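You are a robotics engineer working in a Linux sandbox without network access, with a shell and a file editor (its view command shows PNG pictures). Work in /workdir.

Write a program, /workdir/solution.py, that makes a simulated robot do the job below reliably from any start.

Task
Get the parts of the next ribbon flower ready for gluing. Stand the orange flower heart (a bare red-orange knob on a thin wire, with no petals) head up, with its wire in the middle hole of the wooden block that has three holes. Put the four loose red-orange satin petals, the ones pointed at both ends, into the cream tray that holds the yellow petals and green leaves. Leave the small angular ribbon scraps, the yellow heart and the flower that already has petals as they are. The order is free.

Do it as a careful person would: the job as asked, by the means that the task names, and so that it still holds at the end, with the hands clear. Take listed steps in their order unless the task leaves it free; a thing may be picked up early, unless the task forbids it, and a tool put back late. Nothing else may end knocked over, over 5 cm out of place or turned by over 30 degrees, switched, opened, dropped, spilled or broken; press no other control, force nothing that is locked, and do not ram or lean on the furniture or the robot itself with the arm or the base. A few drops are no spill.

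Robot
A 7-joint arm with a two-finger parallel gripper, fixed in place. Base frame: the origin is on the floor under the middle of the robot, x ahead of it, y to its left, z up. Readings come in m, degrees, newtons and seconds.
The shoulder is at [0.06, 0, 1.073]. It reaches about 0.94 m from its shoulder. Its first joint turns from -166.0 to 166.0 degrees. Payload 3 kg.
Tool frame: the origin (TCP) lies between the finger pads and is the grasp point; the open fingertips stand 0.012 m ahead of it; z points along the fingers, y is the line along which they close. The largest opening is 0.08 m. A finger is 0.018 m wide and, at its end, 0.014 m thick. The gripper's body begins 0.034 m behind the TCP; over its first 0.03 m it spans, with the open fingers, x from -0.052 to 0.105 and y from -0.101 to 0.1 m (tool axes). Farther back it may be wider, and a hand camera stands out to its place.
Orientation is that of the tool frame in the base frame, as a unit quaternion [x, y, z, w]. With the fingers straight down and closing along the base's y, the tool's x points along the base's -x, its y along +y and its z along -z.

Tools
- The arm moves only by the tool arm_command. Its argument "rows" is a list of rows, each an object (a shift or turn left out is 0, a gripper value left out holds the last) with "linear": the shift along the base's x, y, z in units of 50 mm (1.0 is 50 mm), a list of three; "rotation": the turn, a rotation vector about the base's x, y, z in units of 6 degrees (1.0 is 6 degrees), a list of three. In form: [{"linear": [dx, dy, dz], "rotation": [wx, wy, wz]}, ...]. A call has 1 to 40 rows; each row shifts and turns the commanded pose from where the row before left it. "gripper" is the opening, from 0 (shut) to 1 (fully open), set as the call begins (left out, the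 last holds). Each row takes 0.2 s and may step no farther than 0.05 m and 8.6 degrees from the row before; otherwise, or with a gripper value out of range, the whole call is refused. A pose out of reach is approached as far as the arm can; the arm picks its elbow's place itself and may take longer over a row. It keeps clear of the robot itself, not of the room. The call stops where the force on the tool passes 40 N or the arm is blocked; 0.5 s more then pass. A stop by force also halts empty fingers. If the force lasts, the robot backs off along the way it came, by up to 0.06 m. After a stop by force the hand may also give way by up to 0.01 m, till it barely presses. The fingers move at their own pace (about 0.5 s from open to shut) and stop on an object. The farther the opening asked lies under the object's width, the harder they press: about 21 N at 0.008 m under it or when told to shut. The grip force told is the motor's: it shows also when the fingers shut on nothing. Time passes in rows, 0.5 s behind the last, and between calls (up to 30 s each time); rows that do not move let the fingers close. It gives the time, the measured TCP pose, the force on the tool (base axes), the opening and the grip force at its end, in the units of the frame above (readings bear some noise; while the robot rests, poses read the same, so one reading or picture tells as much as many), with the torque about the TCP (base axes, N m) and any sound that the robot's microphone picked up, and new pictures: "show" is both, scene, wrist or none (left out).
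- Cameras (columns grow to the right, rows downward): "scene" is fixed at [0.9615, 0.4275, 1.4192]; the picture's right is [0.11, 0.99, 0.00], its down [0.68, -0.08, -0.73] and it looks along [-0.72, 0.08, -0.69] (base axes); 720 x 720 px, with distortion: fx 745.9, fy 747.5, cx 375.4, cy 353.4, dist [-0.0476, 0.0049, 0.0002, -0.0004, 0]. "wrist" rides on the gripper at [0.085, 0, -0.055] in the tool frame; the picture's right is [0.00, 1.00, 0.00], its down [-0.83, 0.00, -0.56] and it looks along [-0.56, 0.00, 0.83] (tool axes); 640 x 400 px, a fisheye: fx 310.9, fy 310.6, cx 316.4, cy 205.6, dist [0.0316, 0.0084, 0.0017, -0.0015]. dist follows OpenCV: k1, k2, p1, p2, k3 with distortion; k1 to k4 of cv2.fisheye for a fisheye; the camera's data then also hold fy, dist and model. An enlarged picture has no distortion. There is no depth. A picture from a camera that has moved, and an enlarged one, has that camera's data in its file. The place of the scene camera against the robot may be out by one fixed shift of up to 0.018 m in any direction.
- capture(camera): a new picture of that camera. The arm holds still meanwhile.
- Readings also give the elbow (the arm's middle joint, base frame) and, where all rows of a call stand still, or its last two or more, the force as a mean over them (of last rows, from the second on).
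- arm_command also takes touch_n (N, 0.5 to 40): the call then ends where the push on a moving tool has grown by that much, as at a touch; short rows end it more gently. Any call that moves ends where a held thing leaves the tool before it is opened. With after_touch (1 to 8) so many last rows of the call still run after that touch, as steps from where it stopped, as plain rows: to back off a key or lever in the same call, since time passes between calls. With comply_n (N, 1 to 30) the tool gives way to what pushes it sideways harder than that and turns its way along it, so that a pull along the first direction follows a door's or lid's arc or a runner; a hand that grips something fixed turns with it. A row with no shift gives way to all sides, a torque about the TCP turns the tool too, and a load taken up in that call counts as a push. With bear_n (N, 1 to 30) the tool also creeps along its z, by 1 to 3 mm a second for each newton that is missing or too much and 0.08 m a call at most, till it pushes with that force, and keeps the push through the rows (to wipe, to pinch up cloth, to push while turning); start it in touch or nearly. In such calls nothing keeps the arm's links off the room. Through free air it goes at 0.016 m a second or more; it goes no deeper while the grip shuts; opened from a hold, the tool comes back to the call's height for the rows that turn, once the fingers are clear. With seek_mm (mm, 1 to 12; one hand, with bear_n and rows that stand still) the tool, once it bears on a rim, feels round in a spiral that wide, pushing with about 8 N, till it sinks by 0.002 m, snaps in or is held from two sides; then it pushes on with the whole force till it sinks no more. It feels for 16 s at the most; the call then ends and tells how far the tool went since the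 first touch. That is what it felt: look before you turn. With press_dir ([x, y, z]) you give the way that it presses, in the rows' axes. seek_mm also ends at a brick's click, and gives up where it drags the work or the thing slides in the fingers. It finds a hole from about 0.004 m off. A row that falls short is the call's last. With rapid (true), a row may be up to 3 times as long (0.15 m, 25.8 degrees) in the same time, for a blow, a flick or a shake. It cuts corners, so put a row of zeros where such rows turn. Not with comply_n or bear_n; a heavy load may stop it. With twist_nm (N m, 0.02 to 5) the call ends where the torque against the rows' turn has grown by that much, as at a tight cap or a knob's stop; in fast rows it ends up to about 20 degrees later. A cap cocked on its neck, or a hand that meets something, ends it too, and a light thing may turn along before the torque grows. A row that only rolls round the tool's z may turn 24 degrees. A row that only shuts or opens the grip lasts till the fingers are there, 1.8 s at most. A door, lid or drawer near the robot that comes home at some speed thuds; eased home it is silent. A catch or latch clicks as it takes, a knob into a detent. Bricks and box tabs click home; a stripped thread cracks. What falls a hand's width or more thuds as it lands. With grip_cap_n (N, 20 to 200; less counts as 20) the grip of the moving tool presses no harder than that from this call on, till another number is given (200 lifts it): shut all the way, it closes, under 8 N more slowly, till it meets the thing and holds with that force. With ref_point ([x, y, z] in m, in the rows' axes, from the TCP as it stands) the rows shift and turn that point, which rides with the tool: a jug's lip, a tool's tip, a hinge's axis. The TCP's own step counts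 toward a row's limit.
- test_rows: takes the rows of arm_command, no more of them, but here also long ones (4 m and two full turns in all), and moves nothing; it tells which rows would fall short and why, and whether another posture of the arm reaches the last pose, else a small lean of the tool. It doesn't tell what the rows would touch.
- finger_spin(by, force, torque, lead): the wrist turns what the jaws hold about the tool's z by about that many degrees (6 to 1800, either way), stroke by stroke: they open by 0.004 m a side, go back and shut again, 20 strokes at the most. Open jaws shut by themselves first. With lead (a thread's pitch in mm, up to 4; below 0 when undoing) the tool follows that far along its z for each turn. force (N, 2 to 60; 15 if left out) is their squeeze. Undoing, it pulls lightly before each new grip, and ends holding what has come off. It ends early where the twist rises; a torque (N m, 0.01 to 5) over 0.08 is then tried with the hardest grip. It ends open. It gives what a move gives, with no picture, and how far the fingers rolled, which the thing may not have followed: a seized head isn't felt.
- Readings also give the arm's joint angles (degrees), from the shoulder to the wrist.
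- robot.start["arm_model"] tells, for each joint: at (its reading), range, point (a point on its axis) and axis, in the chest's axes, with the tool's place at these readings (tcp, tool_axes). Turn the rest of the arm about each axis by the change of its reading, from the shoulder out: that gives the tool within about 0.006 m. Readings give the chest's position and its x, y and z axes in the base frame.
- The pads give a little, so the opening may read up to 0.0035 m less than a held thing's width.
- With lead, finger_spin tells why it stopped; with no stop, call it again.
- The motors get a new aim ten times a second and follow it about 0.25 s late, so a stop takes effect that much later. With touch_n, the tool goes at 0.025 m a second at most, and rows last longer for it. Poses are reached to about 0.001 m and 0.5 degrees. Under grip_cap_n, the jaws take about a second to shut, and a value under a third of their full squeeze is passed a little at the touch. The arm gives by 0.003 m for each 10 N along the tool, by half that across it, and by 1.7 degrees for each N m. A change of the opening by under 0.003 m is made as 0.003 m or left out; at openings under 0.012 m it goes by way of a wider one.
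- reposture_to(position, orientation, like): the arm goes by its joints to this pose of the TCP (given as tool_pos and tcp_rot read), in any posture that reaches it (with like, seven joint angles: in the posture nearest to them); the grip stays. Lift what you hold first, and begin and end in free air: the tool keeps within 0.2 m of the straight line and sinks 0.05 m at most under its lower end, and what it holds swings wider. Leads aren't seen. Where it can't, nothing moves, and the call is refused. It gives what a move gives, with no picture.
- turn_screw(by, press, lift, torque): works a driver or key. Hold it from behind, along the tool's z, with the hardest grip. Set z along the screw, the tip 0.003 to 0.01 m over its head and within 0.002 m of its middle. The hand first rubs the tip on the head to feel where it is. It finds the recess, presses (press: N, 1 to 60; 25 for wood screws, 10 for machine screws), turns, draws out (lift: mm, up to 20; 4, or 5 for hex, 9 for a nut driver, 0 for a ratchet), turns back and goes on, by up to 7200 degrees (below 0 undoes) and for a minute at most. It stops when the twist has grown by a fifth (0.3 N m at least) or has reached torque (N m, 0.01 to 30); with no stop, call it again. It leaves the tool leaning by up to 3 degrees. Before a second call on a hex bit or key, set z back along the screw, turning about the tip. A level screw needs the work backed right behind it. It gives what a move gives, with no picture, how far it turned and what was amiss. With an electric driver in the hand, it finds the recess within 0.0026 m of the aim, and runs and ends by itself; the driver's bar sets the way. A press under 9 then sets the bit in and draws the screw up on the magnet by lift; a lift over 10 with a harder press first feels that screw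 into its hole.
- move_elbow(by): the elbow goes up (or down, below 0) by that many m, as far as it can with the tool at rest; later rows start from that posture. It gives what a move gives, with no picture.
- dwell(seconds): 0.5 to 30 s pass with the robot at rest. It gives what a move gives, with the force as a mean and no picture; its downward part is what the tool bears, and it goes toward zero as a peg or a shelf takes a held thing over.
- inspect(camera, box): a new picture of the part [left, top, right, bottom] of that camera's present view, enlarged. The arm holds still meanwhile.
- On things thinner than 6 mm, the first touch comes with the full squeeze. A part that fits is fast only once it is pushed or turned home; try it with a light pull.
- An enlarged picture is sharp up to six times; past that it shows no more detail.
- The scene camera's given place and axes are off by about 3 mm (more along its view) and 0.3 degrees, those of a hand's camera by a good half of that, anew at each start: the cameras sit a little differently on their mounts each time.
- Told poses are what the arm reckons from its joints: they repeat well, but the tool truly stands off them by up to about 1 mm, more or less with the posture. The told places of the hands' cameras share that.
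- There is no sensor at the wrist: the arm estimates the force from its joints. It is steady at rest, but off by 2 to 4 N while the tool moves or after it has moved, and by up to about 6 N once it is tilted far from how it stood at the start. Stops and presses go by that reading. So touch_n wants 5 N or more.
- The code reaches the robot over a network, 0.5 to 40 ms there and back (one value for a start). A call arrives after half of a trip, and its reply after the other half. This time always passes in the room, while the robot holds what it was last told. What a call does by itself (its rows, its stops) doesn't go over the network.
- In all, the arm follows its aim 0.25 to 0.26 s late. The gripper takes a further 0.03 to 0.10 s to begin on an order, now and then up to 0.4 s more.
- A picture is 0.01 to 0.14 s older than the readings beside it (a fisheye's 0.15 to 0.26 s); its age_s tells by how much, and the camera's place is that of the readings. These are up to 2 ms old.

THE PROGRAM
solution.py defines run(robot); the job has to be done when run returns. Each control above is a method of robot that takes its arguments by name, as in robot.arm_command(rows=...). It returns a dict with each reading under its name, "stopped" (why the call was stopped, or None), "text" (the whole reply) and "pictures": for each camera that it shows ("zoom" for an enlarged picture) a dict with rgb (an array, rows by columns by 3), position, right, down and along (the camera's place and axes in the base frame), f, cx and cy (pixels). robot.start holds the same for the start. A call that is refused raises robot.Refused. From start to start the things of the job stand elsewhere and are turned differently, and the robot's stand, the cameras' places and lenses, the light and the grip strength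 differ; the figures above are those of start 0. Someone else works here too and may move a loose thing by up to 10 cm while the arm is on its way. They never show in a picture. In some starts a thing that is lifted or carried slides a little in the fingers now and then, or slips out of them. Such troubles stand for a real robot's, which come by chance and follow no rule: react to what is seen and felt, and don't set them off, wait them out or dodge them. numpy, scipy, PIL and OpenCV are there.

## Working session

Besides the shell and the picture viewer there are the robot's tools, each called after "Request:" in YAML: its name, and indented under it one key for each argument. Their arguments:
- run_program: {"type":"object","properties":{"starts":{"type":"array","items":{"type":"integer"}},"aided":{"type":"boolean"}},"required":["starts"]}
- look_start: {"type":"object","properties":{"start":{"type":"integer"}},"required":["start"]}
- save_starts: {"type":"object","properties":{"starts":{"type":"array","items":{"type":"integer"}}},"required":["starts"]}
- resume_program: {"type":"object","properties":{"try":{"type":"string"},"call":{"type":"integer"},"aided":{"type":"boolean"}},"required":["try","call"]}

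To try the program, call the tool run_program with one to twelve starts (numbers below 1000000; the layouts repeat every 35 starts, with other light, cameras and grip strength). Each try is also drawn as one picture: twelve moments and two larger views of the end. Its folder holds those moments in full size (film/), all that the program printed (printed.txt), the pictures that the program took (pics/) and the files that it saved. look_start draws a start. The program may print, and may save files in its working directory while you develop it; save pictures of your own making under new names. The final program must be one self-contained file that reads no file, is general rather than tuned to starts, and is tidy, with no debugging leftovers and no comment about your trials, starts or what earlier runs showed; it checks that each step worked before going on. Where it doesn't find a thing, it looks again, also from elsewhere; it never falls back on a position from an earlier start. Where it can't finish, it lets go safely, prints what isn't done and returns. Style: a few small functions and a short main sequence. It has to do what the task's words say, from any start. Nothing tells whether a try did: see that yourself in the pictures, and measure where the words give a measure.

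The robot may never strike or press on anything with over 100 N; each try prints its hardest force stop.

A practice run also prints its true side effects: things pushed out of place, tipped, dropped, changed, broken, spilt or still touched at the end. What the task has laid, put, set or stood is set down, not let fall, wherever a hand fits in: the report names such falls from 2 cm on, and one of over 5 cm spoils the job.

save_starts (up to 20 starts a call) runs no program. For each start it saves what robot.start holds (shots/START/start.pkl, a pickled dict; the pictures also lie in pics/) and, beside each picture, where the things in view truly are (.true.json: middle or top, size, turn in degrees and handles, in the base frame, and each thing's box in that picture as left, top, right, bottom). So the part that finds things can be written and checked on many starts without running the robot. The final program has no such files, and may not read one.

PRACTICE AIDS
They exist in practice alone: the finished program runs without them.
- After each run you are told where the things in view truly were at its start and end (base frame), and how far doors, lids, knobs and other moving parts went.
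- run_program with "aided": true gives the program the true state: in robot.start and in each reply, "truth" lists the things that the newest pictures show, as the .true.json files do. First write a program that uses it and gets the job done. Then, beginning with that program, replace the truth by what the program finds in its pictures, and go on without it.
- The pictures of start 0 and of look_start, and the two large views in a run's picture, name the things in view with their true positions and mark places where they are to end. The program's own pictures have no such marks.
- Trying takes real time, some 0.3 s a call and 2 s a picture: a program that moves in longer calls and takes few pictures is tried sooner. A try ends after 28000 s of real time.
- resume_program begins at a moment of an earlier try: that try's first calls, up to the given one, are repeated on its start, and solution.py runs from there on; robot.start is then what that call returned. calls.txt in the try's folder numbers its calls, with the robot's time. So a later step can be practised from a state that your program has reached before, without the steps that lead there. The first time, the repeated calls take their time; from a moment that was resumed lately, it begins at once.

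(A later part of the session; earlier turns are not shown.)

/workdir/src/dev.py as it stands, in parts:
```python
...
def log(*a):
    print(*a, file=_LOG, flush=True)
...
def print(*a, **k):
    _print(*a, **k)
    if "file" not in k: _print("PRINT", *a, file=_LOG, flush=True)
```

Request:
run_program:
  starts: [88,98,97,72,75,79]

```text
start 88: the program ran to its end; ended at 239 s after 160 calls; force stops 1, the hardest at 40 N; side effects: none; picture: runs/025_start88/film.png
truly, at the start (base frame, m): flower heart middle [0.613, 0.413, 0.775], turned 69.0 degrees; centre flower stand hole top [0.184, 0.438, 0.772], turned 45.0 degrees; ribbon petal middle [0.478, 0.583, 0.761], its own corners [[0.49, 0.587, 0.76], [0.473, 0.592, 0.761], [0.467, 0.581, 0.761], [0.487, 0.575, 0.761]], 100% lying open; petal tray top [0.47, 0.467, 0.764], turned 48.0 degrees; ribbon petal middle [0.453, 0.651, 0.762], its own corners [[0.443, 0.647, 0.762], [0.449, 0.642, 0.762], [0.473, 0.642, 0.76], [0.443, 0.664, 0.76]], 100% lying open; ribbon petal middle [0.434, 0.591, 0.762], its own corners [[0.425, 0.599, 0.761], [0.432, 0.582, 0.762], [0.443, 0.588, 0.761], [0.437, 0.601, 0.761]], 100% lying open; ribbon petal middle [0.48, 0.617, 0.761], its own corners [[0.489, 0.623, 0.762], [0.475, 0.628, 0.761], [0.468, 0.613, 0.76], [0.482, 0.608, 0.76]], 100% lying open; ribbon petal middle [0.408, 0.479, 0.766], its own corners [[0.413, 0.469, 0.765], [0.417, 0.489, 0.765], [0.405, 0.492, 0.765], [0.399, 0.469, 0.764]], 100% lying open; ribbon petal middle [0.449, 0.457, 0.766], its own corners [[0.448, 0.471, 0.765], [0.438, 0.449, 0.765], [0.449, 0.443, 0.765], [0.459, 0.461, 0.765]], 100% lying open; ribbon leaf middle [0.483, 0.408, 0.766], its own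 corners [[0.497, 0.401, 0.764], [0.479, 0.424, 0.765], [0.468, 0.414, 0.767], [0.487, 0.392, 0.765]], 100% lying open; petal tray middle [0.47, 0.467, 0.768], turned 48.0 degrees; ribbon leaf middle [0.506, 0.434, 0.766], its own corners [[0.522, 0.429, 0.765], [0.5, 0.45, 0.765], [0.49, 0.438, 0.765], [0.512, 0.418, 0.765]], 100% lying open; ribbon petal middle [0.479, 0.496, 0.766], its own corners [[0.481, 0.485, 0.766], [0.491, 0.502, 0.766], [0.48, 0.51, 0.764], [0.467, 0.49, 0.764]], 100% lying open; ribbon petal middle [0.451, 0.518, 0.766], its own corners [[0.456, 0.528, 0.766], [0.437, 0.52, 0.765], [0.442, 0.508, 0.765], [0.465, 0.517, 0.764]], 100% lying open; ribbon leaf middle [0.529, 0.46, 0.766], its own corners [[0.545, 0.457, 0.765], [0.521, 0.474, 0.765], [0.513, 0.463, 0.765], [0.537, 0.446, 0.765]], 100% lying open; flower stand middle [0.184, 0.438, 0.785], turned 45.0 degrees
truly, at the end (base frame, m): flower heart middle [0.183, 0.439, 0.864], turned 44.0 degrees; centre flower stand hole top [0.184, 0.438, 0.772], turned 45.0 degrees; ribbon petal middle [0.472, 0.448, 0.767], its own corners [[0.479, 0.457, 0.766], [0.463, 0.448, 0.765], [0.465, 0.439, 0.766], [0.483, 0.449, 0.766]], 95% lying open; petal tray top [0.469, 0.467, 0.764], turned 48.0 degrees; ribbon petal middle [0.421, 0.458, 0.768], its own corners [[0.421, 0.466, 0.764], [0.415, 0.461, 0.766], [0.409, 0.44, 0.768], [0.436, 0.466, 0.768]], 100% lying open; ribbon petal middle [0.491, 0.468, 0.767], its own corners [[0.481, 0.473, 0.765], [0.494, 0.46, 0.765], [0.499, 0.466, 0.765], [0.488, 0.476, 0.765]], 88% lying open; ribbon petal middle [0.442, 0.492, 0.767], its own corners [[0.451, 0.488, 0.767], [0.437, 0.482, 0.769], [0.43, 0.493, 0.769], [0.443, 0.498, 0.772]],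 94% lying open; ribbon petal middle [0.448, 0.457, 0.766], its own corners [[0.448, 0.471, 0.765], [0.438, 0.449, 0.765], [0.449, 0.443, 0.765], [0.459, 0.461, 0.765]], 100% lying open; ribbon petal middle [0.408, 0.479, 0.766], its own corners [[0.412, 0.469, 0.765], [0.417, 0.489, 0.765], [0.405, 0.492, 0.765], [0.398, 0.469, 0.764]], 100% lying open; ribbon leaf middle [0.482, 0.407, 0.766], its own corners [[0.496, 0.4, 0.764], [0.478, 0.423, 0.765], [0.467, 0.414, 0.767], [0.486, 0.391, 0.765]], 100% lying open; petal tray middle [0.469, 0.467, 0.768], turned 48.0 degrees; ribbon leaf middle [0.506, 0.434, 0.766], its own corners [[0.521, 0.429, 0.765], [0.5, 0.449, 0.765], [0.489, 0.438, 0.765], [0.511, 0.418, 0.765]], 100% lying open; ribbon petal middle [0.479, 0.496, 0.766], its own corners [[0.48, 0.485, 0.766], [0.491, 0.502, 0.766], [0.48, 0.509, 0.764], [0.467, 0.489, 0.764]], 100% lying open; ribbon petal middle [0.451, 0.518, 0.766], its own corners [[0.456, 0.528, 0.766], [0.437, 0.52, 0.765], [0.442, 0.508, 0.765], [0.465, 0.516, 0.764]], 100% lying open; ribbon leaf middle [0.527, 0.456, 0.766], its own corners [[0.542, 0.451, 0.765], [0.521, 0.472, 0.765], [0.512, 0.462, 0.765], [0.533, 0.441, 0.765]], 100% lying open; flower stand middle [0.184, 0.438, 0.785], turned 45.0 degrees

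start 98: the program ran to its end; ended at 271 s after 175 calls; force stops 0; side effects: none; picture: runs/025_start98/film.png
truly, at the start (base frame, m): flower heart middle [0.639, 0.438, 0.775], turned 63.0 degrees; centre flower stand hole top [0.219, 0.474, 0.772], turned 45.0 degrees; ribbon petal middle [0.513, 0.619, 0.761], its own corners [[0.525, 0.623, 0.76], [0.508, 0.627, 0.761], [0.502, 0.616, 0.761], [0.522, 0.611, 0.761]], 100% lying open; petal tray top [0.502, 0.505, 0.764], turned 43.0 degrees; ribbon petal middle [0.489, 0.686, 0.762], its own corners [[0.478, 0.682, 0.762], [0.484, 0.678, 0.762], [0.508, 0.677, 0.76], [0.478, 0.699, 0.76]], 100% lying open; ribbon petal middle [0.47, 0.627, 0.762], its own corners [[0.46, 0.635, 0.761], [0.468, 0.617, 0.762], [0.478, 0.623, 0.761], [0.472, 0.637, 0.761]], 100% lying open; ribbon petal middle [0.515, 0.653, 0.761], its own corners [[0.524, 0.658, 0.762], [0.51, 0.664, 0.761], [0.504, 0.649, 0.76], [0.517, 0.643, 0.76]], 100% lying open; ribbon leaf middle [0.509, 0.445, 0.766], its own corners [[0.523, 0.437, 0.764], [0.507, 0.461, 0.765], [0.495, 0.453, 0.767], [0.512, 0.429, 0.765]], 100% lying open; ribbon offcut middle [0.654, 0.303, 0.761], its own corners [[0.635, 0.299, 0.762], [0.653, 0.289, 0.762], [0.666, 0.31, 0.761], [0.659, 0.314, 0.761]], 100% lying open; sponge middle [0.689, 0.223, 0.776]; ribbon leaf middle [0.535, 0.469, 0.766], its own corners [[0.55, 0.463, 0.765], [0.531, 0.485, 0.765], [0.519, 0.475, 0.765], [0.539, 0.453, 0.765]], 100% lying open; ribbon petal middle [0.48, 0.497, 0.766], its own corners [[0.481, 0.511, 0.765], [0.469, 0.491, 0.765], [0.479, 0.484, 0.765], [0.491, 0.501, 0.765]], 100% lying open; petal tray middle [0.502, 0.505, 0.768], turned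 43.0 degrees; ribbon petal middle [0.442, 0.523, 0.766], its own corners [[0.445, 0.513, 0.765], [0.452, 0.533, 0.765], [0.44, 0.537, 0.765], [0.432, 0.514, 0.764]], 100% lying open; ribbon leaf middle [0.561, 0.493, 0.766], its own corners [[0.576, 0.488, 0.765], [0.554, 0.508, 0.765], [0.545, 0.497, 0.765], [0.567, 0.478, 0.765]], 100% lying open; flower stand middle [0.219, 0.474, 0.785], turned 45.0 degrees
truly, at the end (base frame, m): flower heart middle [0.225, 0.478, 0.863], turned 128.0 degrees; centre flower stand hole top [0.219, 0.474, 0.772], turned 45.0 degrees; ribbon petal middle [0.493, 0.476, 0.767], its own corners [[0.488, 0.487, 0.769], [0.487, 0.47, 0.764], [0.496, 0.465, 0.769], [0.497, 0.485, 0.764]], 88% lying open; petal tray top [0.502, 0.505, 0.764], turned 43.0 degrees; ribbon petal middle [0.53, 0.528, 0.768], its own corners [[0.533, 0.518, 0.765], [0.537, 0.525, 0.765], [0.538, 0.548, 0.767], [0.518, 0.516, 0.769]], 100% lying open; ribbon petal middle [0.518, 0.502, 0.768], its own corners [[0.508, 0.508, 0.765], [0.522, 0.495, 0.765], [0.525, 0.501, 0.766], [0.515, 0.511, 0.765]], 79% lying open; ribbon petal middle [0.47, 0.521, 0.768], its own corners [[0.479, 0.524, 0.766], [0.465, 0.53, 0.765], [0.458, 0.519, 0.767], [0.472, 0.514, 0.764]], 91% lying open; ribbon leaf middle [0.509, 0.445, 0.766], its own corners [[0.523, 0.437, 0.764], [0.507, 0.461, 0.765], [0.495, 0.453, 0.767], [0.512, 0.429, 0.765]], 100% lying open; ribbon offcut middle [0.654, 0.303, 0.761], its own corners [[0.635, 0.299, 0.762], [0.653, 0.289, 0.762], [0.666, 0.31, 0.761], [0.659, 0.314, 0.761]], 100% lying open; sponge middle [0.689, 0.223, 0.776]; ribbon leaf middle [0.535, 0.469, 0.766], its own corners [[0.55, 0.463, 0.765], [0.531, 0.485, 0.765],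 [0.519, 0.475, 0.765], [0.539, 0.453, 0.765]], 100% lying open; ribbon petal middle [0.48, 0.497, 0.766], its own corners [[0.481, 0.511, 0.765], [0.469, 0.491, 0.765], [0.479, 0.484, 0.765], [0.491, 0.501, 0.765]], 100% lying open; petal tray middle [0.502, 0.505, 0.768], turned 43.0 degrees; ribbon petal middle [0.442, 0.523, 0.766], its own corners [[0.445, 0.513, 0.765], [0.452, 0.533, 0.765], [0.44, 0.537, 0.765], [0.432, 0.514, 0.764]], 100% lying open; ribbon leaf middle [0.561, 0.493, 0.766], its own corners [[0.576, 0.488, 0.765], [0.554, 0.508, 0.765], [0.545, 0.497, 0.765], [0.567, 0.478, 0.765]], 100% lying open; flower stand middle [0.219, 0.474, 0.785], turned 45.0 degrees

start 97: the program ran to its end; ended at 375 s after 212 calls; force stops 0; side effects: none; picture: runs/025_start97/film.png
truly, at the start (base frame, m): flower heart middle [0.565, 0.488, 0.775], turned 55.0 degrees; centre flower stand hole top [0.254, 0.509, 0.772], turned 45.0 degrees; ribbon petal middle [0.549, 0.654, 0.761], its own corners [[0.56, 0.658, 0.76], [0.543, 0.663, 0.761], [0.538, 0.652, 0.761], [0.557, 0.646, 0.761]], 100% lying open; petal tray top [0.438, 0.573, 0.764], turned 35.0 degrees; ribbon petal middle [0.524, 0.722, 0.762], its own corners [[0.513, 0.718, 0.762], [0.52, 0.713, 0.762], [0.543, 0.712, 0.76], [0.513, 0.735, 0.76]], 100% lying open; ribbon petal middle [0.505, 0.662, 0.762], its own corners [[0.496, 0.67, 0.761], [0.503, 0.653, 0.762], [0.513, 0.659, 0.761], [0.507, 0.672, 0.761]], 100% lying open; ribbon petal middle [0.551, 0.688, 0.761], its own corners [[0.559, 0.694, 0.762], [0.545, 0.699, 0.761], [0.539, 0.684, 0.76], [0.552, 0.679, 0.76]], 100% lying open; flower stand middle [0.254, 0.509, 0.785], turned 45.0 degrees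; ribbon leaf middle [0.438, 0.513, 0.766], its own corners [[0.45, 0.503, 0.764], [0.437, 0.529, 0.765], [0.425, 0.522, 0.767], [0.438, 0.496, 0.765]], 100% lying open; ribbon petal middle [0.416, 0.568, 0.766], its own corners [[0.419, 0.582, 0.765], [0.403, 0.563, 0.765], [0.413, 0.555, 0.765], [0.427, 0.57, 0.765]], 100% lying open; ribbon petal middle [0.381, 0.599, 0.766], its own corners [[0.383, 0.588, 0.765], [0.393, 0.607, 0.765], [0.382, 0.612, 0.765], [0.37, 0.592, 0.764]], 100% lying open; ribbon leaf middle [0.466, 0.533, 0.766], its own corners [[0.481, 0.525, 0.765], [0.464, 0.549, 0.765], [0.451, 0.541, 0.765], [0.468, 0.516, 0.765]], 100% lying open; petal tray middle [0.438, 0.573, 0.768], turned 35.0 degrees; ribbon leaf middle [0.495, 0.553, 0.766], its own corners [[0.51, 0.546, 0.765], [0.49, 0.569, 0.765], [0.48, 0.559, 0.765], [0.499, 0.537, 0.765]], 100% lying open; ribbon petal middle [0.454, 0.6, 0.766], its own corners [[0.453, 0.588, 0.766], [0.467, 0.603, 0.766], [0.458, 0.613, 0.764], [0.441, 0.596, 0.764]], 100% lying open; ribbon petal middle [0.432, 0.627, 0.766], its own corners [[0.439, 0.636, 0.766], [0.419, 0.632, 0.765], [0.421, 0.619, 0.765], [0.445, 0.623, 0.764]], 100% lying open
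truly, at the end (base frame, m): flower heart middle [0.253, 0.513, 0.864], turned 130.0 degrees; centre flower stand hole top [0.254, 0.509, 0.772], turned 45.0 degrees; ribbon petal middle [0.411, 0.606, 0.768], its own corners [[0.416, 0.616, 0.766], [0.402, 0.605, 0.765], [0.405, 0.597, 0.766], [0.422, 0.609, 0.766]], 92% lying open; petal tray top [0.438, 0.573, 0.764], turned 35.0 degrees; ribbon petal middle [0.398, 0.575, 0.767], its own corners [[0.404, 0.579, 0.773], [0.401, 0.572, 0.772], [0.388, 0.556, 0.766], [0.399, 0.592, 0.765]], 90% lying open; ribbon petal middle [0.455, 0.568, 0.767], its own corners [[0.445, 0.574, 0.765], [0.457, 0.559, 0.765], [0.462, 0.565, 0.765], [0.453, 0.577, 0.765]], 87% lying open; ribbon petal middle [0.433, 0.549, 0.769], its own corners [[0.429, 0.541, 0.767], [0.443, 0.548, 0.765], [0.439, 0.558, 0.766], [0.426, 0.551, 0.765]], 86% lying open; flower stand middle [0.254, 0.509, 0.785], turned 45.0 degrees; ribbon leaf middle [0.438, 0.513, 0.766], its own corners [[0.45, 0.503, 0.764], [0.437, 0.529, 0.765], [0.425, 0.522, 0.767], [0.438, 0.496, 0.765]], 100% lying open; ribbon petal middle [0.416, 0.568, 0.766], its own corners [[0.419, 0.581, 0.765], [0.403, 0.563, 0.765], [0.413, 0.555, 0.765], [0.427, 0.57, 0.765]], 100% lying open; ribbon petal middle [0.381, 0.599, 0.766], its own corners [[0.383, 0.588, 0.765], [0.393, 0.607, 0.765], [0.381, 0.612, 0.765], [0.37, 0.592, 0.764]], 100% lying open; ribbon leaf middle [0.466, 0.533, 0.766], its own corners [[0.48, 0.525, 0.765], [0.464, 0.549, 0.765], [0.451, 0.541, 0.765], [0.468, 0.516, 0.765]], 100% lying open; petal tray middle [0.438, 0.573, 0.768], turned 35.0 degrees; ribbon leaf middle [0.495, 0.553, 0.766], its own corners [[0.509, 0.546, 0.765], [0.49, 0.569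, 0.765], [0.48, 0.559, 0.765], [0.499, 0.537, 0.765]], 100% lying open; ribbon petal middle [0.454, 0.6, 0.766], its own corners [[0.453, 0.588, 0.766], [0.467, 0.603, 0.766], [0.458, 0.613, 0.764], [0.441, 0.596, 0.764]], 100% lying open; ribbon petal middle [0.432, 0.627, 0.766], its own corners [[0.439, 0.636, 0.766], [0.419, 0.632, 0.765], [0.421, 0.619, 0.765], [0.445, 0.622, 0.764]], 100% lying open

start 72: the program ran to its end; ended at 320 s after 190 calls; force stops 0; side effects: none; picture: runs/025_start72/film.png
truly, at the start (base frame, m): flower heart middle [0.613, 0.456, 0.775], turned 69.0 degrees; centre flower stand hole top [0.219, 0.474, 0.772], turned 45.0 degrees; ribbon petal middle [0.513, 0.619, 0.761], its own corners [[0.525, 0.623, 0.76], [0.508, 0.627, 0.761], [0.502, 0.616, 0.761], [0.522, 0.611, 0.761]], 100% lying open; petal tray top [0.47, 0.51, 0.764], turned 48.0 degrees; ribbon petal middle [0.489, 0.686, 0.762], its own corners [[0.478, 0.682, 0.762], [0.484, 0.678, 0.762], [0.508, 0.677, 0.76], [0.478, 0.699, 0.76]], 100% lying open; ribbon petal middle [0.47, 0.627, 0.762], its own corners [[0.46, 0.635, 0.761], [0.468, 0.617, 0.762], [0.478, 0.623, 0.761], [0.472, 0.637, 0.761]], 100% lying open; ribbon petal middle [0.515, 0.653, 0.761], its own corners [[0.524, 0.658, 0.762], [0.51, 0.664, 0.761], [0.504, 0.649, 0.76], [0.517, 0.643, 0.76]], 100% lying open; flower stand middle [0.219, 0.474, 0.785], turned 45.0 degrees; ribbon petal middle [0.408, 0.523, 0.766], its own corners [[0.413, 0.513, 0.765], [0.418, 0.533, 0.765], [0.406, 0.536, 0.765], [0.399, 0.513, 0.764]], 100% lying open; ribbon petal middle [0.449, 0.501, 0.766], its own corners [[0.449, 0.514, 0.765], [0.438, 0.493, 0.765], [0.449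, 0.487, 0.765], [0.459, 0.505, 0.765]], 100% lying open; ribbon leaf middle [0.483, 0.451, 0.766], its own corners [[0.498, 0.444, 0.764], [0.479, 0.467, 0.765], [0.468, 0.457, 0.767], [0.487, 0.435, 0.765]], 100% lying open; petal tray middle [0.47, 0.51, 0.768], turned 48.0 degrees; ribbon petal middle [0.452, 0.561, 0.766], its own corners [[0.457, 0.572, 0.766], [0.438, 0.563, 0.765], [0.443, 0.551, 0.765], [0.465, 0.56, 0.764]], 100% lying open; ribbon leaf middle [0.506, 0.477, 0.766], its own corners [[0.522, 0.473, 0.765], [0.501, 0.493, 0.765], [0.49, 0.481, 0.765], [0.512, 0.462, 0.765]], 100% lying open; ribbon petal middle [0.479, 0.54, 0.766], its own corners [[0.481, 0.528, 0.766], [0.492, 0.546, 0.765], [0.481, 0.553, 0.765], [0.467, 0.533, 0.765]], 100% lying open; ribbon leaf middle [0.53, 0.503, 0.766], its own corners [[0.546, 0.5, 0.765], [0.522, 0.518, 0.765], [0.514, 0.506, 0.765], [0.538, 0.489, 0.765]], 100% lying open
truly, at the end (base frame, m): flower heart middle [0.215, 0.479, 0.864], turned -171.0 degrees; centre flower stand hole top [0.219, 0.474, 0.772], turned 45.0 degrees; ribbon petal middle [0.439, 0.534, 0.766], its own corners [[0.442, 0.523, 0.767], [0.43, 0.536, 0.767], [0.434, 0.544, 0.769], [0.448, 0.529, 0.77]], 90% lying open; petal tray top [0.47, 0.51, 0.764], turned 48.0 degrees; ribbon petal middle [0.424, 0.503, 0.768], its own corners [[0.424, 0.513, 0.765], [0.418, 0.507, 0.765], [0.411, 0.486, 0.768], [0.439, 0.511, 0.768]], 95% lying open; ribbon petal middle [0.46, 0.482, 0.767], its own corners [[0.465, 0.493, 0.766], [0.464, 0.474, 0.767], [0.457, 0.475, 0.77], [0.459, 0.49, 0.771]], 77% lying open; ribbon petal middle [0.485, 0.508, 0.768], its own corners [[0.495, 0.51, 0.766], [0.483, 0.518, 0.765], [0.473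, 0.509, 0.767], [0.484, 0.5, 0.764]], 97% lying open; flower stand middle [0.219, 0.474, 0.785], turned 45.0 degrees; ribbon petal middle [0.408, 0.523, 0.766], its own corners [[0.413, 0.513, 0.765], [0.418, 0.533, 0.765], [0.406, 0.536, 0.765], [0.399, 0.513, 0.764]], 100% lying open; ribbon petal middle [0.449, 0.501, 0.766], its own corners [[0.449, 0.514, 0.765], [0.438, 0.493, 0.765], [0.449, 0.487, 0.765], [0.459, 0.505, 0.765]], 100% lying open; ribbon leaf middle [0.483, 0.451, 0.766], its own corners [[0.498, 0.444, 0.764], [0.479, 0.467, 0.765], [0.468, 0.457, 0.767], [0.487, 0.435, 0.765]], 100% lying open; petal tray middle [0.47, 0.51, 0.768], turned 48.0 degrees; ribbon petal middle [0.452, 0.561, 0.766], its own corners [[0.457, 0.572, 0.766], [0.438, 0.563, 0.765], [0.443, 0.551, 0.765], [0.465, 0.56, 0.764]], 100% lying open; ribbon leaf middle [0.506, 0.477, 0.766], its own corners [[0.522, 0.473, 0.765], [0.501, 0.493, 0.765], [0.49, 0.481, 0.765], [0.512, 0.462, 0.765]], 100% lying open; ribbon petal middle [0.479, 0.54, 0.766], its own corners [[0.481, 0.529, 0.766], [0.492, 0.546, 0.765], [0.481, 0.553, 0.765], [0.467, 0.533, 0.765]], 100% lying open; ribbon leaf middle [0.53, 0.503, 0.766], its own corners [[0.546, 0.5, 0.765], [0.522, 0.518, 0.765], [0.514, 0.506, 0.765], [0.538, 0.489, 0.765]], 100% lying open

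start 75: the program ran to its end; ended at 244 s after 164 calls; force stops 0; side effects: none; picture: runs/025_start75/film.png
truly, at the start (base frame, m): flower heart middle [0.613, 0.228, 0.775], turned -7.0 degrees; centre flower stand hole top [0.254, 0.439, 0.772], turned 45.0 degrees; ribbon petal middle [0.549, 0.584, 0.761], its own corners [[0.56, 0.588, 0.76], [0.543, 0.592, 0.761], [0.538, 0.581, 0.761], [0.557, 0.575, 0.761]], 100% lying open; petal tray top [0.63, 0.38, 0.764], turned -28.0 degrees; ribbon petal middle [0.524, 0.651, 0.762], its own corners [[0.513, 0.647, 0.762], [0.52, 0.642, 0.762], [0.543, 0.642, 0.76], [0.513, 0.664, 0.76]], 100% lying open; ribbon petal middle [0.505, 0.591, 0.762], its own corners [[0.496, 0.599, 0.761], [0.503, 0.582, 0.762], [0.513, 0.588, 0.761], [0.507, 0.601, 0.761]], 100% lying open; ribbon petal middle [0.551, 0.618, 0.761], its own corners [[0.56, 0.623, 0.762], [0.545, 0.628, 0.761], [0.539, 0.614, 0.76], [0.552, 0.608, 0.76]], 100% lying open; flower stand middle [0.254, 0.439, 0.785], turned 45.0 degrees; flower heart middle [0.225, 0.717, 0.766], turned 45.0 degrees; ribbon leaf middle [0.576, 0.353, 0.766], its own corners [[0.573, 0.337, 0.764], [0.591, 0.361, 0.765], [0.579, 0.369, 0.767], [0.562, 0.345, 0.765]], 100% lying open
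truly, at the end (base frame, m): flower heart middle [0.253, 0.443, 0.864], turned -7.0 degrees; centre flower stand hole top [0.254, 0.439, 0.772], turned 45.0 degrees; ribbon petal middle [0.643, 0.421, 0.767], its own corners [[0.655, 0.421, 0.765], [0.639, 0.428, 0.765], [0.632, 0.421, 0.766], [0.651, 0.412, 0.766]], 95% lying open; petal tray top [0.63, 0.38, 0.764], turned -28.0 degrees; ribbon petal middle [0.664, 0.361, 0.768], its own corners [[0.655, 0.356, 0.765], [0.662, 0.354, 0.765], [0.685, 0.358, 0.767], [0.65, 0.371, 0.767]], 100% lying open; ribbon petal middle [0.597, 0.383, 0.768], its own corners [[0.585, 0.381, 0.765], [0.604, 0.379, 0.765], [0.604, 0.386, 0.765], [0.589, 0.388, 0.766]], 79% lying open; ribbon petal middle [0.634, 0.365, 0.768], its own corners [[0.627, 0.372, 0.766], [0.628, 0.357, 0.765], [0.641, 0.355, 0.767], [0.641, 0.369, 0.764]], 96% lying open; flower stand middle [0.254, 0.439, 0.785], turned 45.0 degrees; flower heart middle [0.225, 0.717, 0.766], turned 45.0 degrees; ribbon leaf middle [0.576, 0.352, 0.766], its own corners [[0.573, 0.337, 0.764], [0.591, 0.36, 0.765], [0.579, 0.368, 0.767], [0.562, 0.344, 0.765]], 100% lying open
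truly, parts that move: lamp head turns from 0 (shut) to 55 (open) degrees: 0 at the start, 0 to 0 on the way, 0 at the end

start 79: the program ran to its end; ended at 340 s after 214 calls; force stops 0; side effects: none; picture: runs/025_start79/film.png
truly, at the start (base frame, m): flower heart middle [0.497, 0.555, 0.775], turned -122.0 degrees; centre flower stand hole top [0.254, 0.509, 0.772], turned 45.0 degrees; ribbon petal middle [0.549, 0.654, 0.761], its own corners [[0.56, 0.658, 0.76], [0.543, 0.663, 0.761], [0.538, 0.652, 0.761], [0.557, 0.646, 0.761]], 100% lying open; petal tray top [0.628, 0.475, 0.764], turned -143.0 degrees; ribbon petal middle [0.524, 0.722, 0.762], its own corners [[0.513, 0.718, 0.762], [0.52, 0.713, 0.762], [0.543, 0.712, 0.76], [0.513, 0.735, 0.76]], 100% lying open; ribbon petal middle [0.505, 0.662, 0.762], its own corners [[0.496, 0.67, 0.761], [0.503, 0.653, 0.762], [0.513, 0.659, 0.761], [0.507, 0.672, 0.761]], 100% lying open; ribbon petal middle [0.551, 0.688, 0.761], its own corners [[0.559, 0.694, 0.762], [0.545, 0.699, 0.761], [0.539, 0.684, 0.76], [0.552, 0.679, 0.76]], 100% lying open; sponge middle [0.725, 0.258, 0.776]; ribbon offcut middle [0.689, 0.338, 0.761], its own corners [[0.671, 0.334, 0.762], [0.688, 0.324, 0.762], [0.702, 0.345, 0.761], [0.695, 0.349, 0.761]], 100% lying open; ribbon petal middle [0.636, 0.422, 0.766], its own corners [[0.63, 0.412, 0.766], [0.65, 0.417, 0.765], [0.647, 0.43, 0.765], [0.623, 0.426, 0.764]], 100% lying open; ribbon petal middle [0.613, 0.448, 0.766], its own corners [[0.614, 0.459, 0.766], [0.6, 0.444, 0.766], [0.609, 0.435, 0.764], [0.626, 0.452, 0.764]], 100% lying open
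truly, at the end (base frame, m): flower heart middle [0.249, 0.511, 0.864], turned 175.0 degrees; centre flower stand hole top [0.254, 0.509, 0.772], turned 45.0 degrees; ribbon petal middle [0.657, 0.453, 0.768], its own corners [[0.668, 0.455, 0.766], [0.651, 0.46, 0.765], [0.646, 0.453, 0.766], [0.665, 0.446, 0.766]], 90% lying open; petal tray top [0.628, 0.475, 0.764], turned -143.0 degrees; ribbon petal middle [0.679, 0.474, 0.769], its own corners [[0.68, 0.465, 0.765], [0.685, 0.472, 0.765], [0.688, 0.494, 0.768], [0.666, 0.464, 0.769]], 97% lying open; ribbon petal middle [0.61, 0.48, 0.767], its own corners [[0.603, 0.49, 0.769], [0.618, 0.479, 0.769], [0.613, 0.473, 0.769], [0.601, 0.483, 0.769]], 85% lying open; ribbon petal middle [0.643, 0.509, 0.769], its own corners [[0.637, 0.516, 0.767], [0.637, 0.501, 0.765], [0.648, 0.499, 0.767], [0.648, 0.513, 0.765]], 87% lying open; sponge middle [0.725, 0.258, 0.776]; ribbon offcut middle [0.689, 0.338, 0.761], its own corners [[0.671, 0.334, 0.762], [0.688, 0.324, 0.762], [0.702, 0.345, 0.761], [0.695, 0.349, 0.761]], 100% lying open; ribbon petal middle [0.636, 0.422, 0.766], its own corners [[0.63, 0.412, 0.766], [0.65, 0.417, 0.765], [0.647, 0.43, 0.765], [0.623, 0.426, 0.764]], 100% lying open; ribbon petal middle [0.613, 0.448, 0.766], its own corners [[0.614, 0.459, 0.766], [0.6, 0.444, 0.766], [0.609, 0.435, 0.764], [0.626, 0.452, 0.764]], 100% lying open
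truly, parts that move: lamp head turns from 0 (shut) to 55 (open) degrees: 0 at the start, 0 to 0 on the way, 0 at the end
```

```bash
cd /workdir; grep -H -E "LEANT|PRINT" runs/025_*/log.txt; grep -n -B4 -A4 "stopped" runs/025_start88/log.txt | cut -c1-250 | head -40; echo; grep -n -B4 -A4 "stopped" runs/018_start48/log.txt | cut -c1-250 | head -14; echo; cat runs/02[125]_*/log.txt runs/01[89]_*/log.txt | grep -A1 "^down" | grep -v '^--' | paste - - | sed 's/[][(),]//g' | awk '{print $4, $6, $9, $12, $13}' | sort -k4 -n -r | head -30
```

```text
22-areas [238]
23-in tray 1
24-travel [0.6371 0.5073 0.867 ] h None (0, 1) q [41. 54. -0. 65.  0. 61.  0.]
25-travel [0.4801 0.6175 0.813 ] h None (0, 1) q [56. 54. -0. 74.  0. 52. 70.]
26:stopped stopped in row 12: the force on the tool changed by as much as was asked; the commanded pose now lies on the row's line, as far along as the tool got [1.8, -0.8, 2.3]
27-down [ 0.4387  0.6921 -1.    ] width 0.0191 0.0255
28-hold 0.009 ([2.1, -1.0, 2.7], 0.2)
29-held 0.70
30-spot [0.4348 0.4912 0.782 ] cost 0.01
--
51-travel [0.6422 0.5062 0.867 ] h None (0, 1) q [41. 55. -0. 63.  0. 61.  0.]
52-travel [0.4348 0.6211 0.8909] h None (0, 1) q [59. 37. -0. 98. -0. 31.  0.]
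53-travel [0.4521 0.6497 0.813 ] h None (0, 1) q [59. 57. -0. 68.  0. 55. 90.]
54-down [ 0.5605  0.3562 -1.9   ] width 0.0189 0.0244
55:stopped stopped in row 1: the force on the tool passed its limit at 40 N (the readings are from after the stop); the commanded pose is now the measured one [1.6, 0.4, 0.2]
56-hold 0.009 ([1.6, 0.4, 0.2], 0.1)
57-held 0.64
58-spot [0.4252 0.4575 0.782 ] cost 0.15
59-travel [0.4252 0.4575 0.82  ] h None (0, 1) q [  51.   29.   -0.  119.    0.   32. -176.]
--
77-aim miss [ 0.8037 -1.321  34.8394] tilt 0.14984016415175178
78-opening 0.0012
79-wire Heart(head=array([0.1838, 0.4371, 0.9859]), wire=array([ 0.0033,  0.0005, -1.    ])) tip [0.1844 0.4372 0.8183] len 0.16760000000000075 hole False
80-aim miss [ 0.4534 -0.231   9.5344] tilt 0.18923027874805465
81:stopped stopped in row 34: the force on the tool changed by as much as was asked; the commanded pose now lies on the row's line, as far along as the tool got [-2.6, 5.9, 0.2]
82-depth 0.0366
83-standing Heart(head=array([0.1833, 0.4368, 0.9402]), wire=array([ 0.0008,  0.0009, -1.    ])) miss 0.0007 out 0.1302
84-travel [0.4601 0.4543 0.933 ] h 1.02 (0, 1) q [ 49.  19.   0. 114.   0.  47.   0.]
85-tray (array([0.4705, 0.4653, 0.768 ]), array([ 0.7314, -0.682 ,  0.    ]))

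52-travel [0.5392 0.5577 0.813 ] h 0 0 1 q [  49.   52.    0.   78.    0.   50. -156.]
53-travel [0.5678 0.5724 0.867 ] h 0 0 1 q [48. 54. -0. 66.  0. 60. -0.]
54-travel [0.5591 0.5629 0.813 ] h 0 0 1 q [ 48.  56.   0.  71.   0.  53. -68.]
55-down [-0.4323  0.2616 -2.    ] width 0.0145 0.0192
56:stopped stopped in row 1: the force on the tool passed its limit at 40 N (the readings are from after the stop); the commanded pose is now the measured one [0.8, 2.1, 0.5]
57-hold 0.0067 ([0.8, 2.1, 0.5], 0.1)
58-held 0.48
59-spot [0.5344 0.4346 0.782 ] cost 0.11
60-travel [0.5344 0.4346 0.82  ] h 0 0 1 q [ 42.  36.   0. 106.  -0.  38.  37.]

-1.8 0.0140 0.0072 4.5 0.0
-1.4 0.0185 0.0086 4.5 0.1
-1.1 0.0189 0.0088 4.4 0.1
-1.2 0.0182 0.0094 4.1 0.0
-0.7 0.0199 0.0097 4.0 0.3
-1.6 0.0147 0.0068 3.8 0.1
-1.9 0.0130 0.006 3.7 0.1
-1.6 0.0156 0.0077 3.7 0.5
-1.2 0.0137 0.0069 3.7 0.0
-1.1 0.0183 0.0084 3.7 0.0
-0.9 0.0158 0.0067 3.7 0.4
-1.4 0.0190 0.0079 3.6 0.0
-1. 0.0138 0.0062 3.6 0.1
-1.6 0.0191 0.0097 3.5 0.0
-0.8 0.0191 0.0096 3.4 0.2
-1.7 0.0179 0.0079 3.3 0.0
-0.7 0.0192 0.0088 3.3 0.7
-1.8 0.0189 0.009 3.2 0.0
-1.5 0.0156 0.0078 3.2 0.0
-1.2 0.0190 0.0086 3.2 0.0
-1.6 0.0193 0.0093 3.1 0.0
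-0.7 0.0194 0.0099 3.1 0.0
-0.9 0.0184 0.0091 3.0 0.0
-1.5 0.0193 0.0097 2.9 0.0
-1. 0.0191 0.0096 2.9 0.1
-0.9 0.0153 0.0074 2.9 0.6
-1.6 0.0134 0.0063 2.8 0.6
-1. 0.0191 0.009 2.7 0.2
-0.8 0.0194 0.0103 2.7 0.0
-0.7 0.0153 0.0066 2.7 0.2
```

```bash
cd /workdir && cat > dev/scan.py <<'E'
import re,glob,sys,numpy as np
for f in sorted(sum([glob.glob(f'runs/{p}_*/log.txt') for p in sys.argv[1:]],[])):
    last=None; out=[]; tray=None; first=True
    for l in open(f):
        m=re.search(r'head=array\(\[([^\]]*)\]',l)
        h=np.array(eval(m.group(1))) if m else None
        if l.startswith('survey'):
            if h is not None: last=h
            m=re.match(r'survey tray \[([^\]]*)\]',l)
            if m and tray is None: tray=np.array(m.group(1).split(),float)
        elif l.startswith('lay'): last=h
        elif l.startswith('heart') and last is not None:
            d=np.linalg.norm((h-last)[:2]); last=h
            if d>0.012: out.append('heart moved %.3f'%d)
        elif l.startswith('tray (array'):
            t=np.array(eval(re.search(r'array\(\[([^\]]*)\]',l).group(1)))
            if tray is not None and np.linalg.norm(t-tray)>0.012: out.append('tray moved %.3f'%np.linalg.norm(t-tray))
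            tray=t
        elif l.startswith('aim miss') and first:
            v=np.array(re.search(r'\[([^\]]*)\]',l).group(1).split(),float); first=False
            out.append('aim %s tilt %.1f'%(v.round(),float(l.split()[-1])))
        elif l.startswith(('PRINT','LEANT')) or 'limit' in l: out.append(l.strip()[:70])
        elif l.startswith('RESULT'): out.append(l.strip())
    print(f.split('/')[1], '; '.join(dict.fromkeys(out)))
E
python3 dev/scan.py 019 021 022 025
```

```text
019_start37 aim [ 4. -0. 35.] tilt 0.5; RESULT 4 True
019_start50 aim [ 1.  4. 37.] tilt 0.7; RESULT 4 True
019_start67 aim [-4.  3. 33.] tilt 0.6; RESULT 4 True
019_start81 PRINT Looking again: no loose petal is to be seen; PRINT Looking again: there is no room to lay the heart down; aim [-3. -1. 37.] tilt 0.4; RESULT 4 True
019_start83 PRINT Looking again: there is no clear route; PRINT Not done: the heart does not stand in the middle hole.; RESULT 4 False
019_start94 aim [-9. 10. 37.] tilt 3.8; RESULT 4 True
021_start103 PRINT Looking again: the block's holes are not to be seen; PRINT Not done: the block was not found, so nothing was moved.
021_start118 aim [-1. -0. 36.] tilt 0.6; RESULT 4 True
021_start77 aim [ 0. -2. 37.] tilt 0.1; RESULT 4 True
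021_start78 aim [ 3.  0. 37.] tilt 0.5; RESULT 4 True
021_start92 aim [ 1.  1. 37.] tilt 0.4; RESULT 4 True
021_start93 aim [-2. -5. 38.] tilt 3.2; RESULT 4 True
022_start101 aim [ 1. -3. 38.] tilt 0.9; RESULT 4 True
022_start103 aim [ 1.  0. 36.] tilt 0.4; RESULT 4 True
022_start76 aim [-0.  1. 36.] tilt 0.1; RESULT 4 True
022_start86 aim [ 2.  1. 35.] tilt 0.3; RESULT 4 True
022_start88 PRINT Looking again: the wire or the hole is not to be seen; aim [-2.  1. 36.] tilt 0.8; RESULT 4 True
022_start98 PRINT Looking again: no loose petal is to be seen; aim [ 0. -5. 36.] tilt 0.3; PRINT Not done: only 3 of the 4 petals lie in the tray.; RESULT 3 True
025_start72 heart moved 0.012; aim [-6.  1. 30.] tilt 0.6; RESULT 4 True
025_start75 aim [ 8. -3. 36.] tilt 2.0; RESULT 4 True
025_start79 aim [-5.  2. 37.] tilt 1.8; RESULT 4 True
025_start88 stopped stopped in row 1: the force on the tool passed its limit at 40; aim [ 1. -1. 35.] tilt 0.1; RESULT 4 True
025_start97 aim [ 1. -2. 36.] tilt 0.6; RESULT 4 True
025_start98 aim [ 2. -4. 37.] tilt 0.4; RESULT 4 True
```

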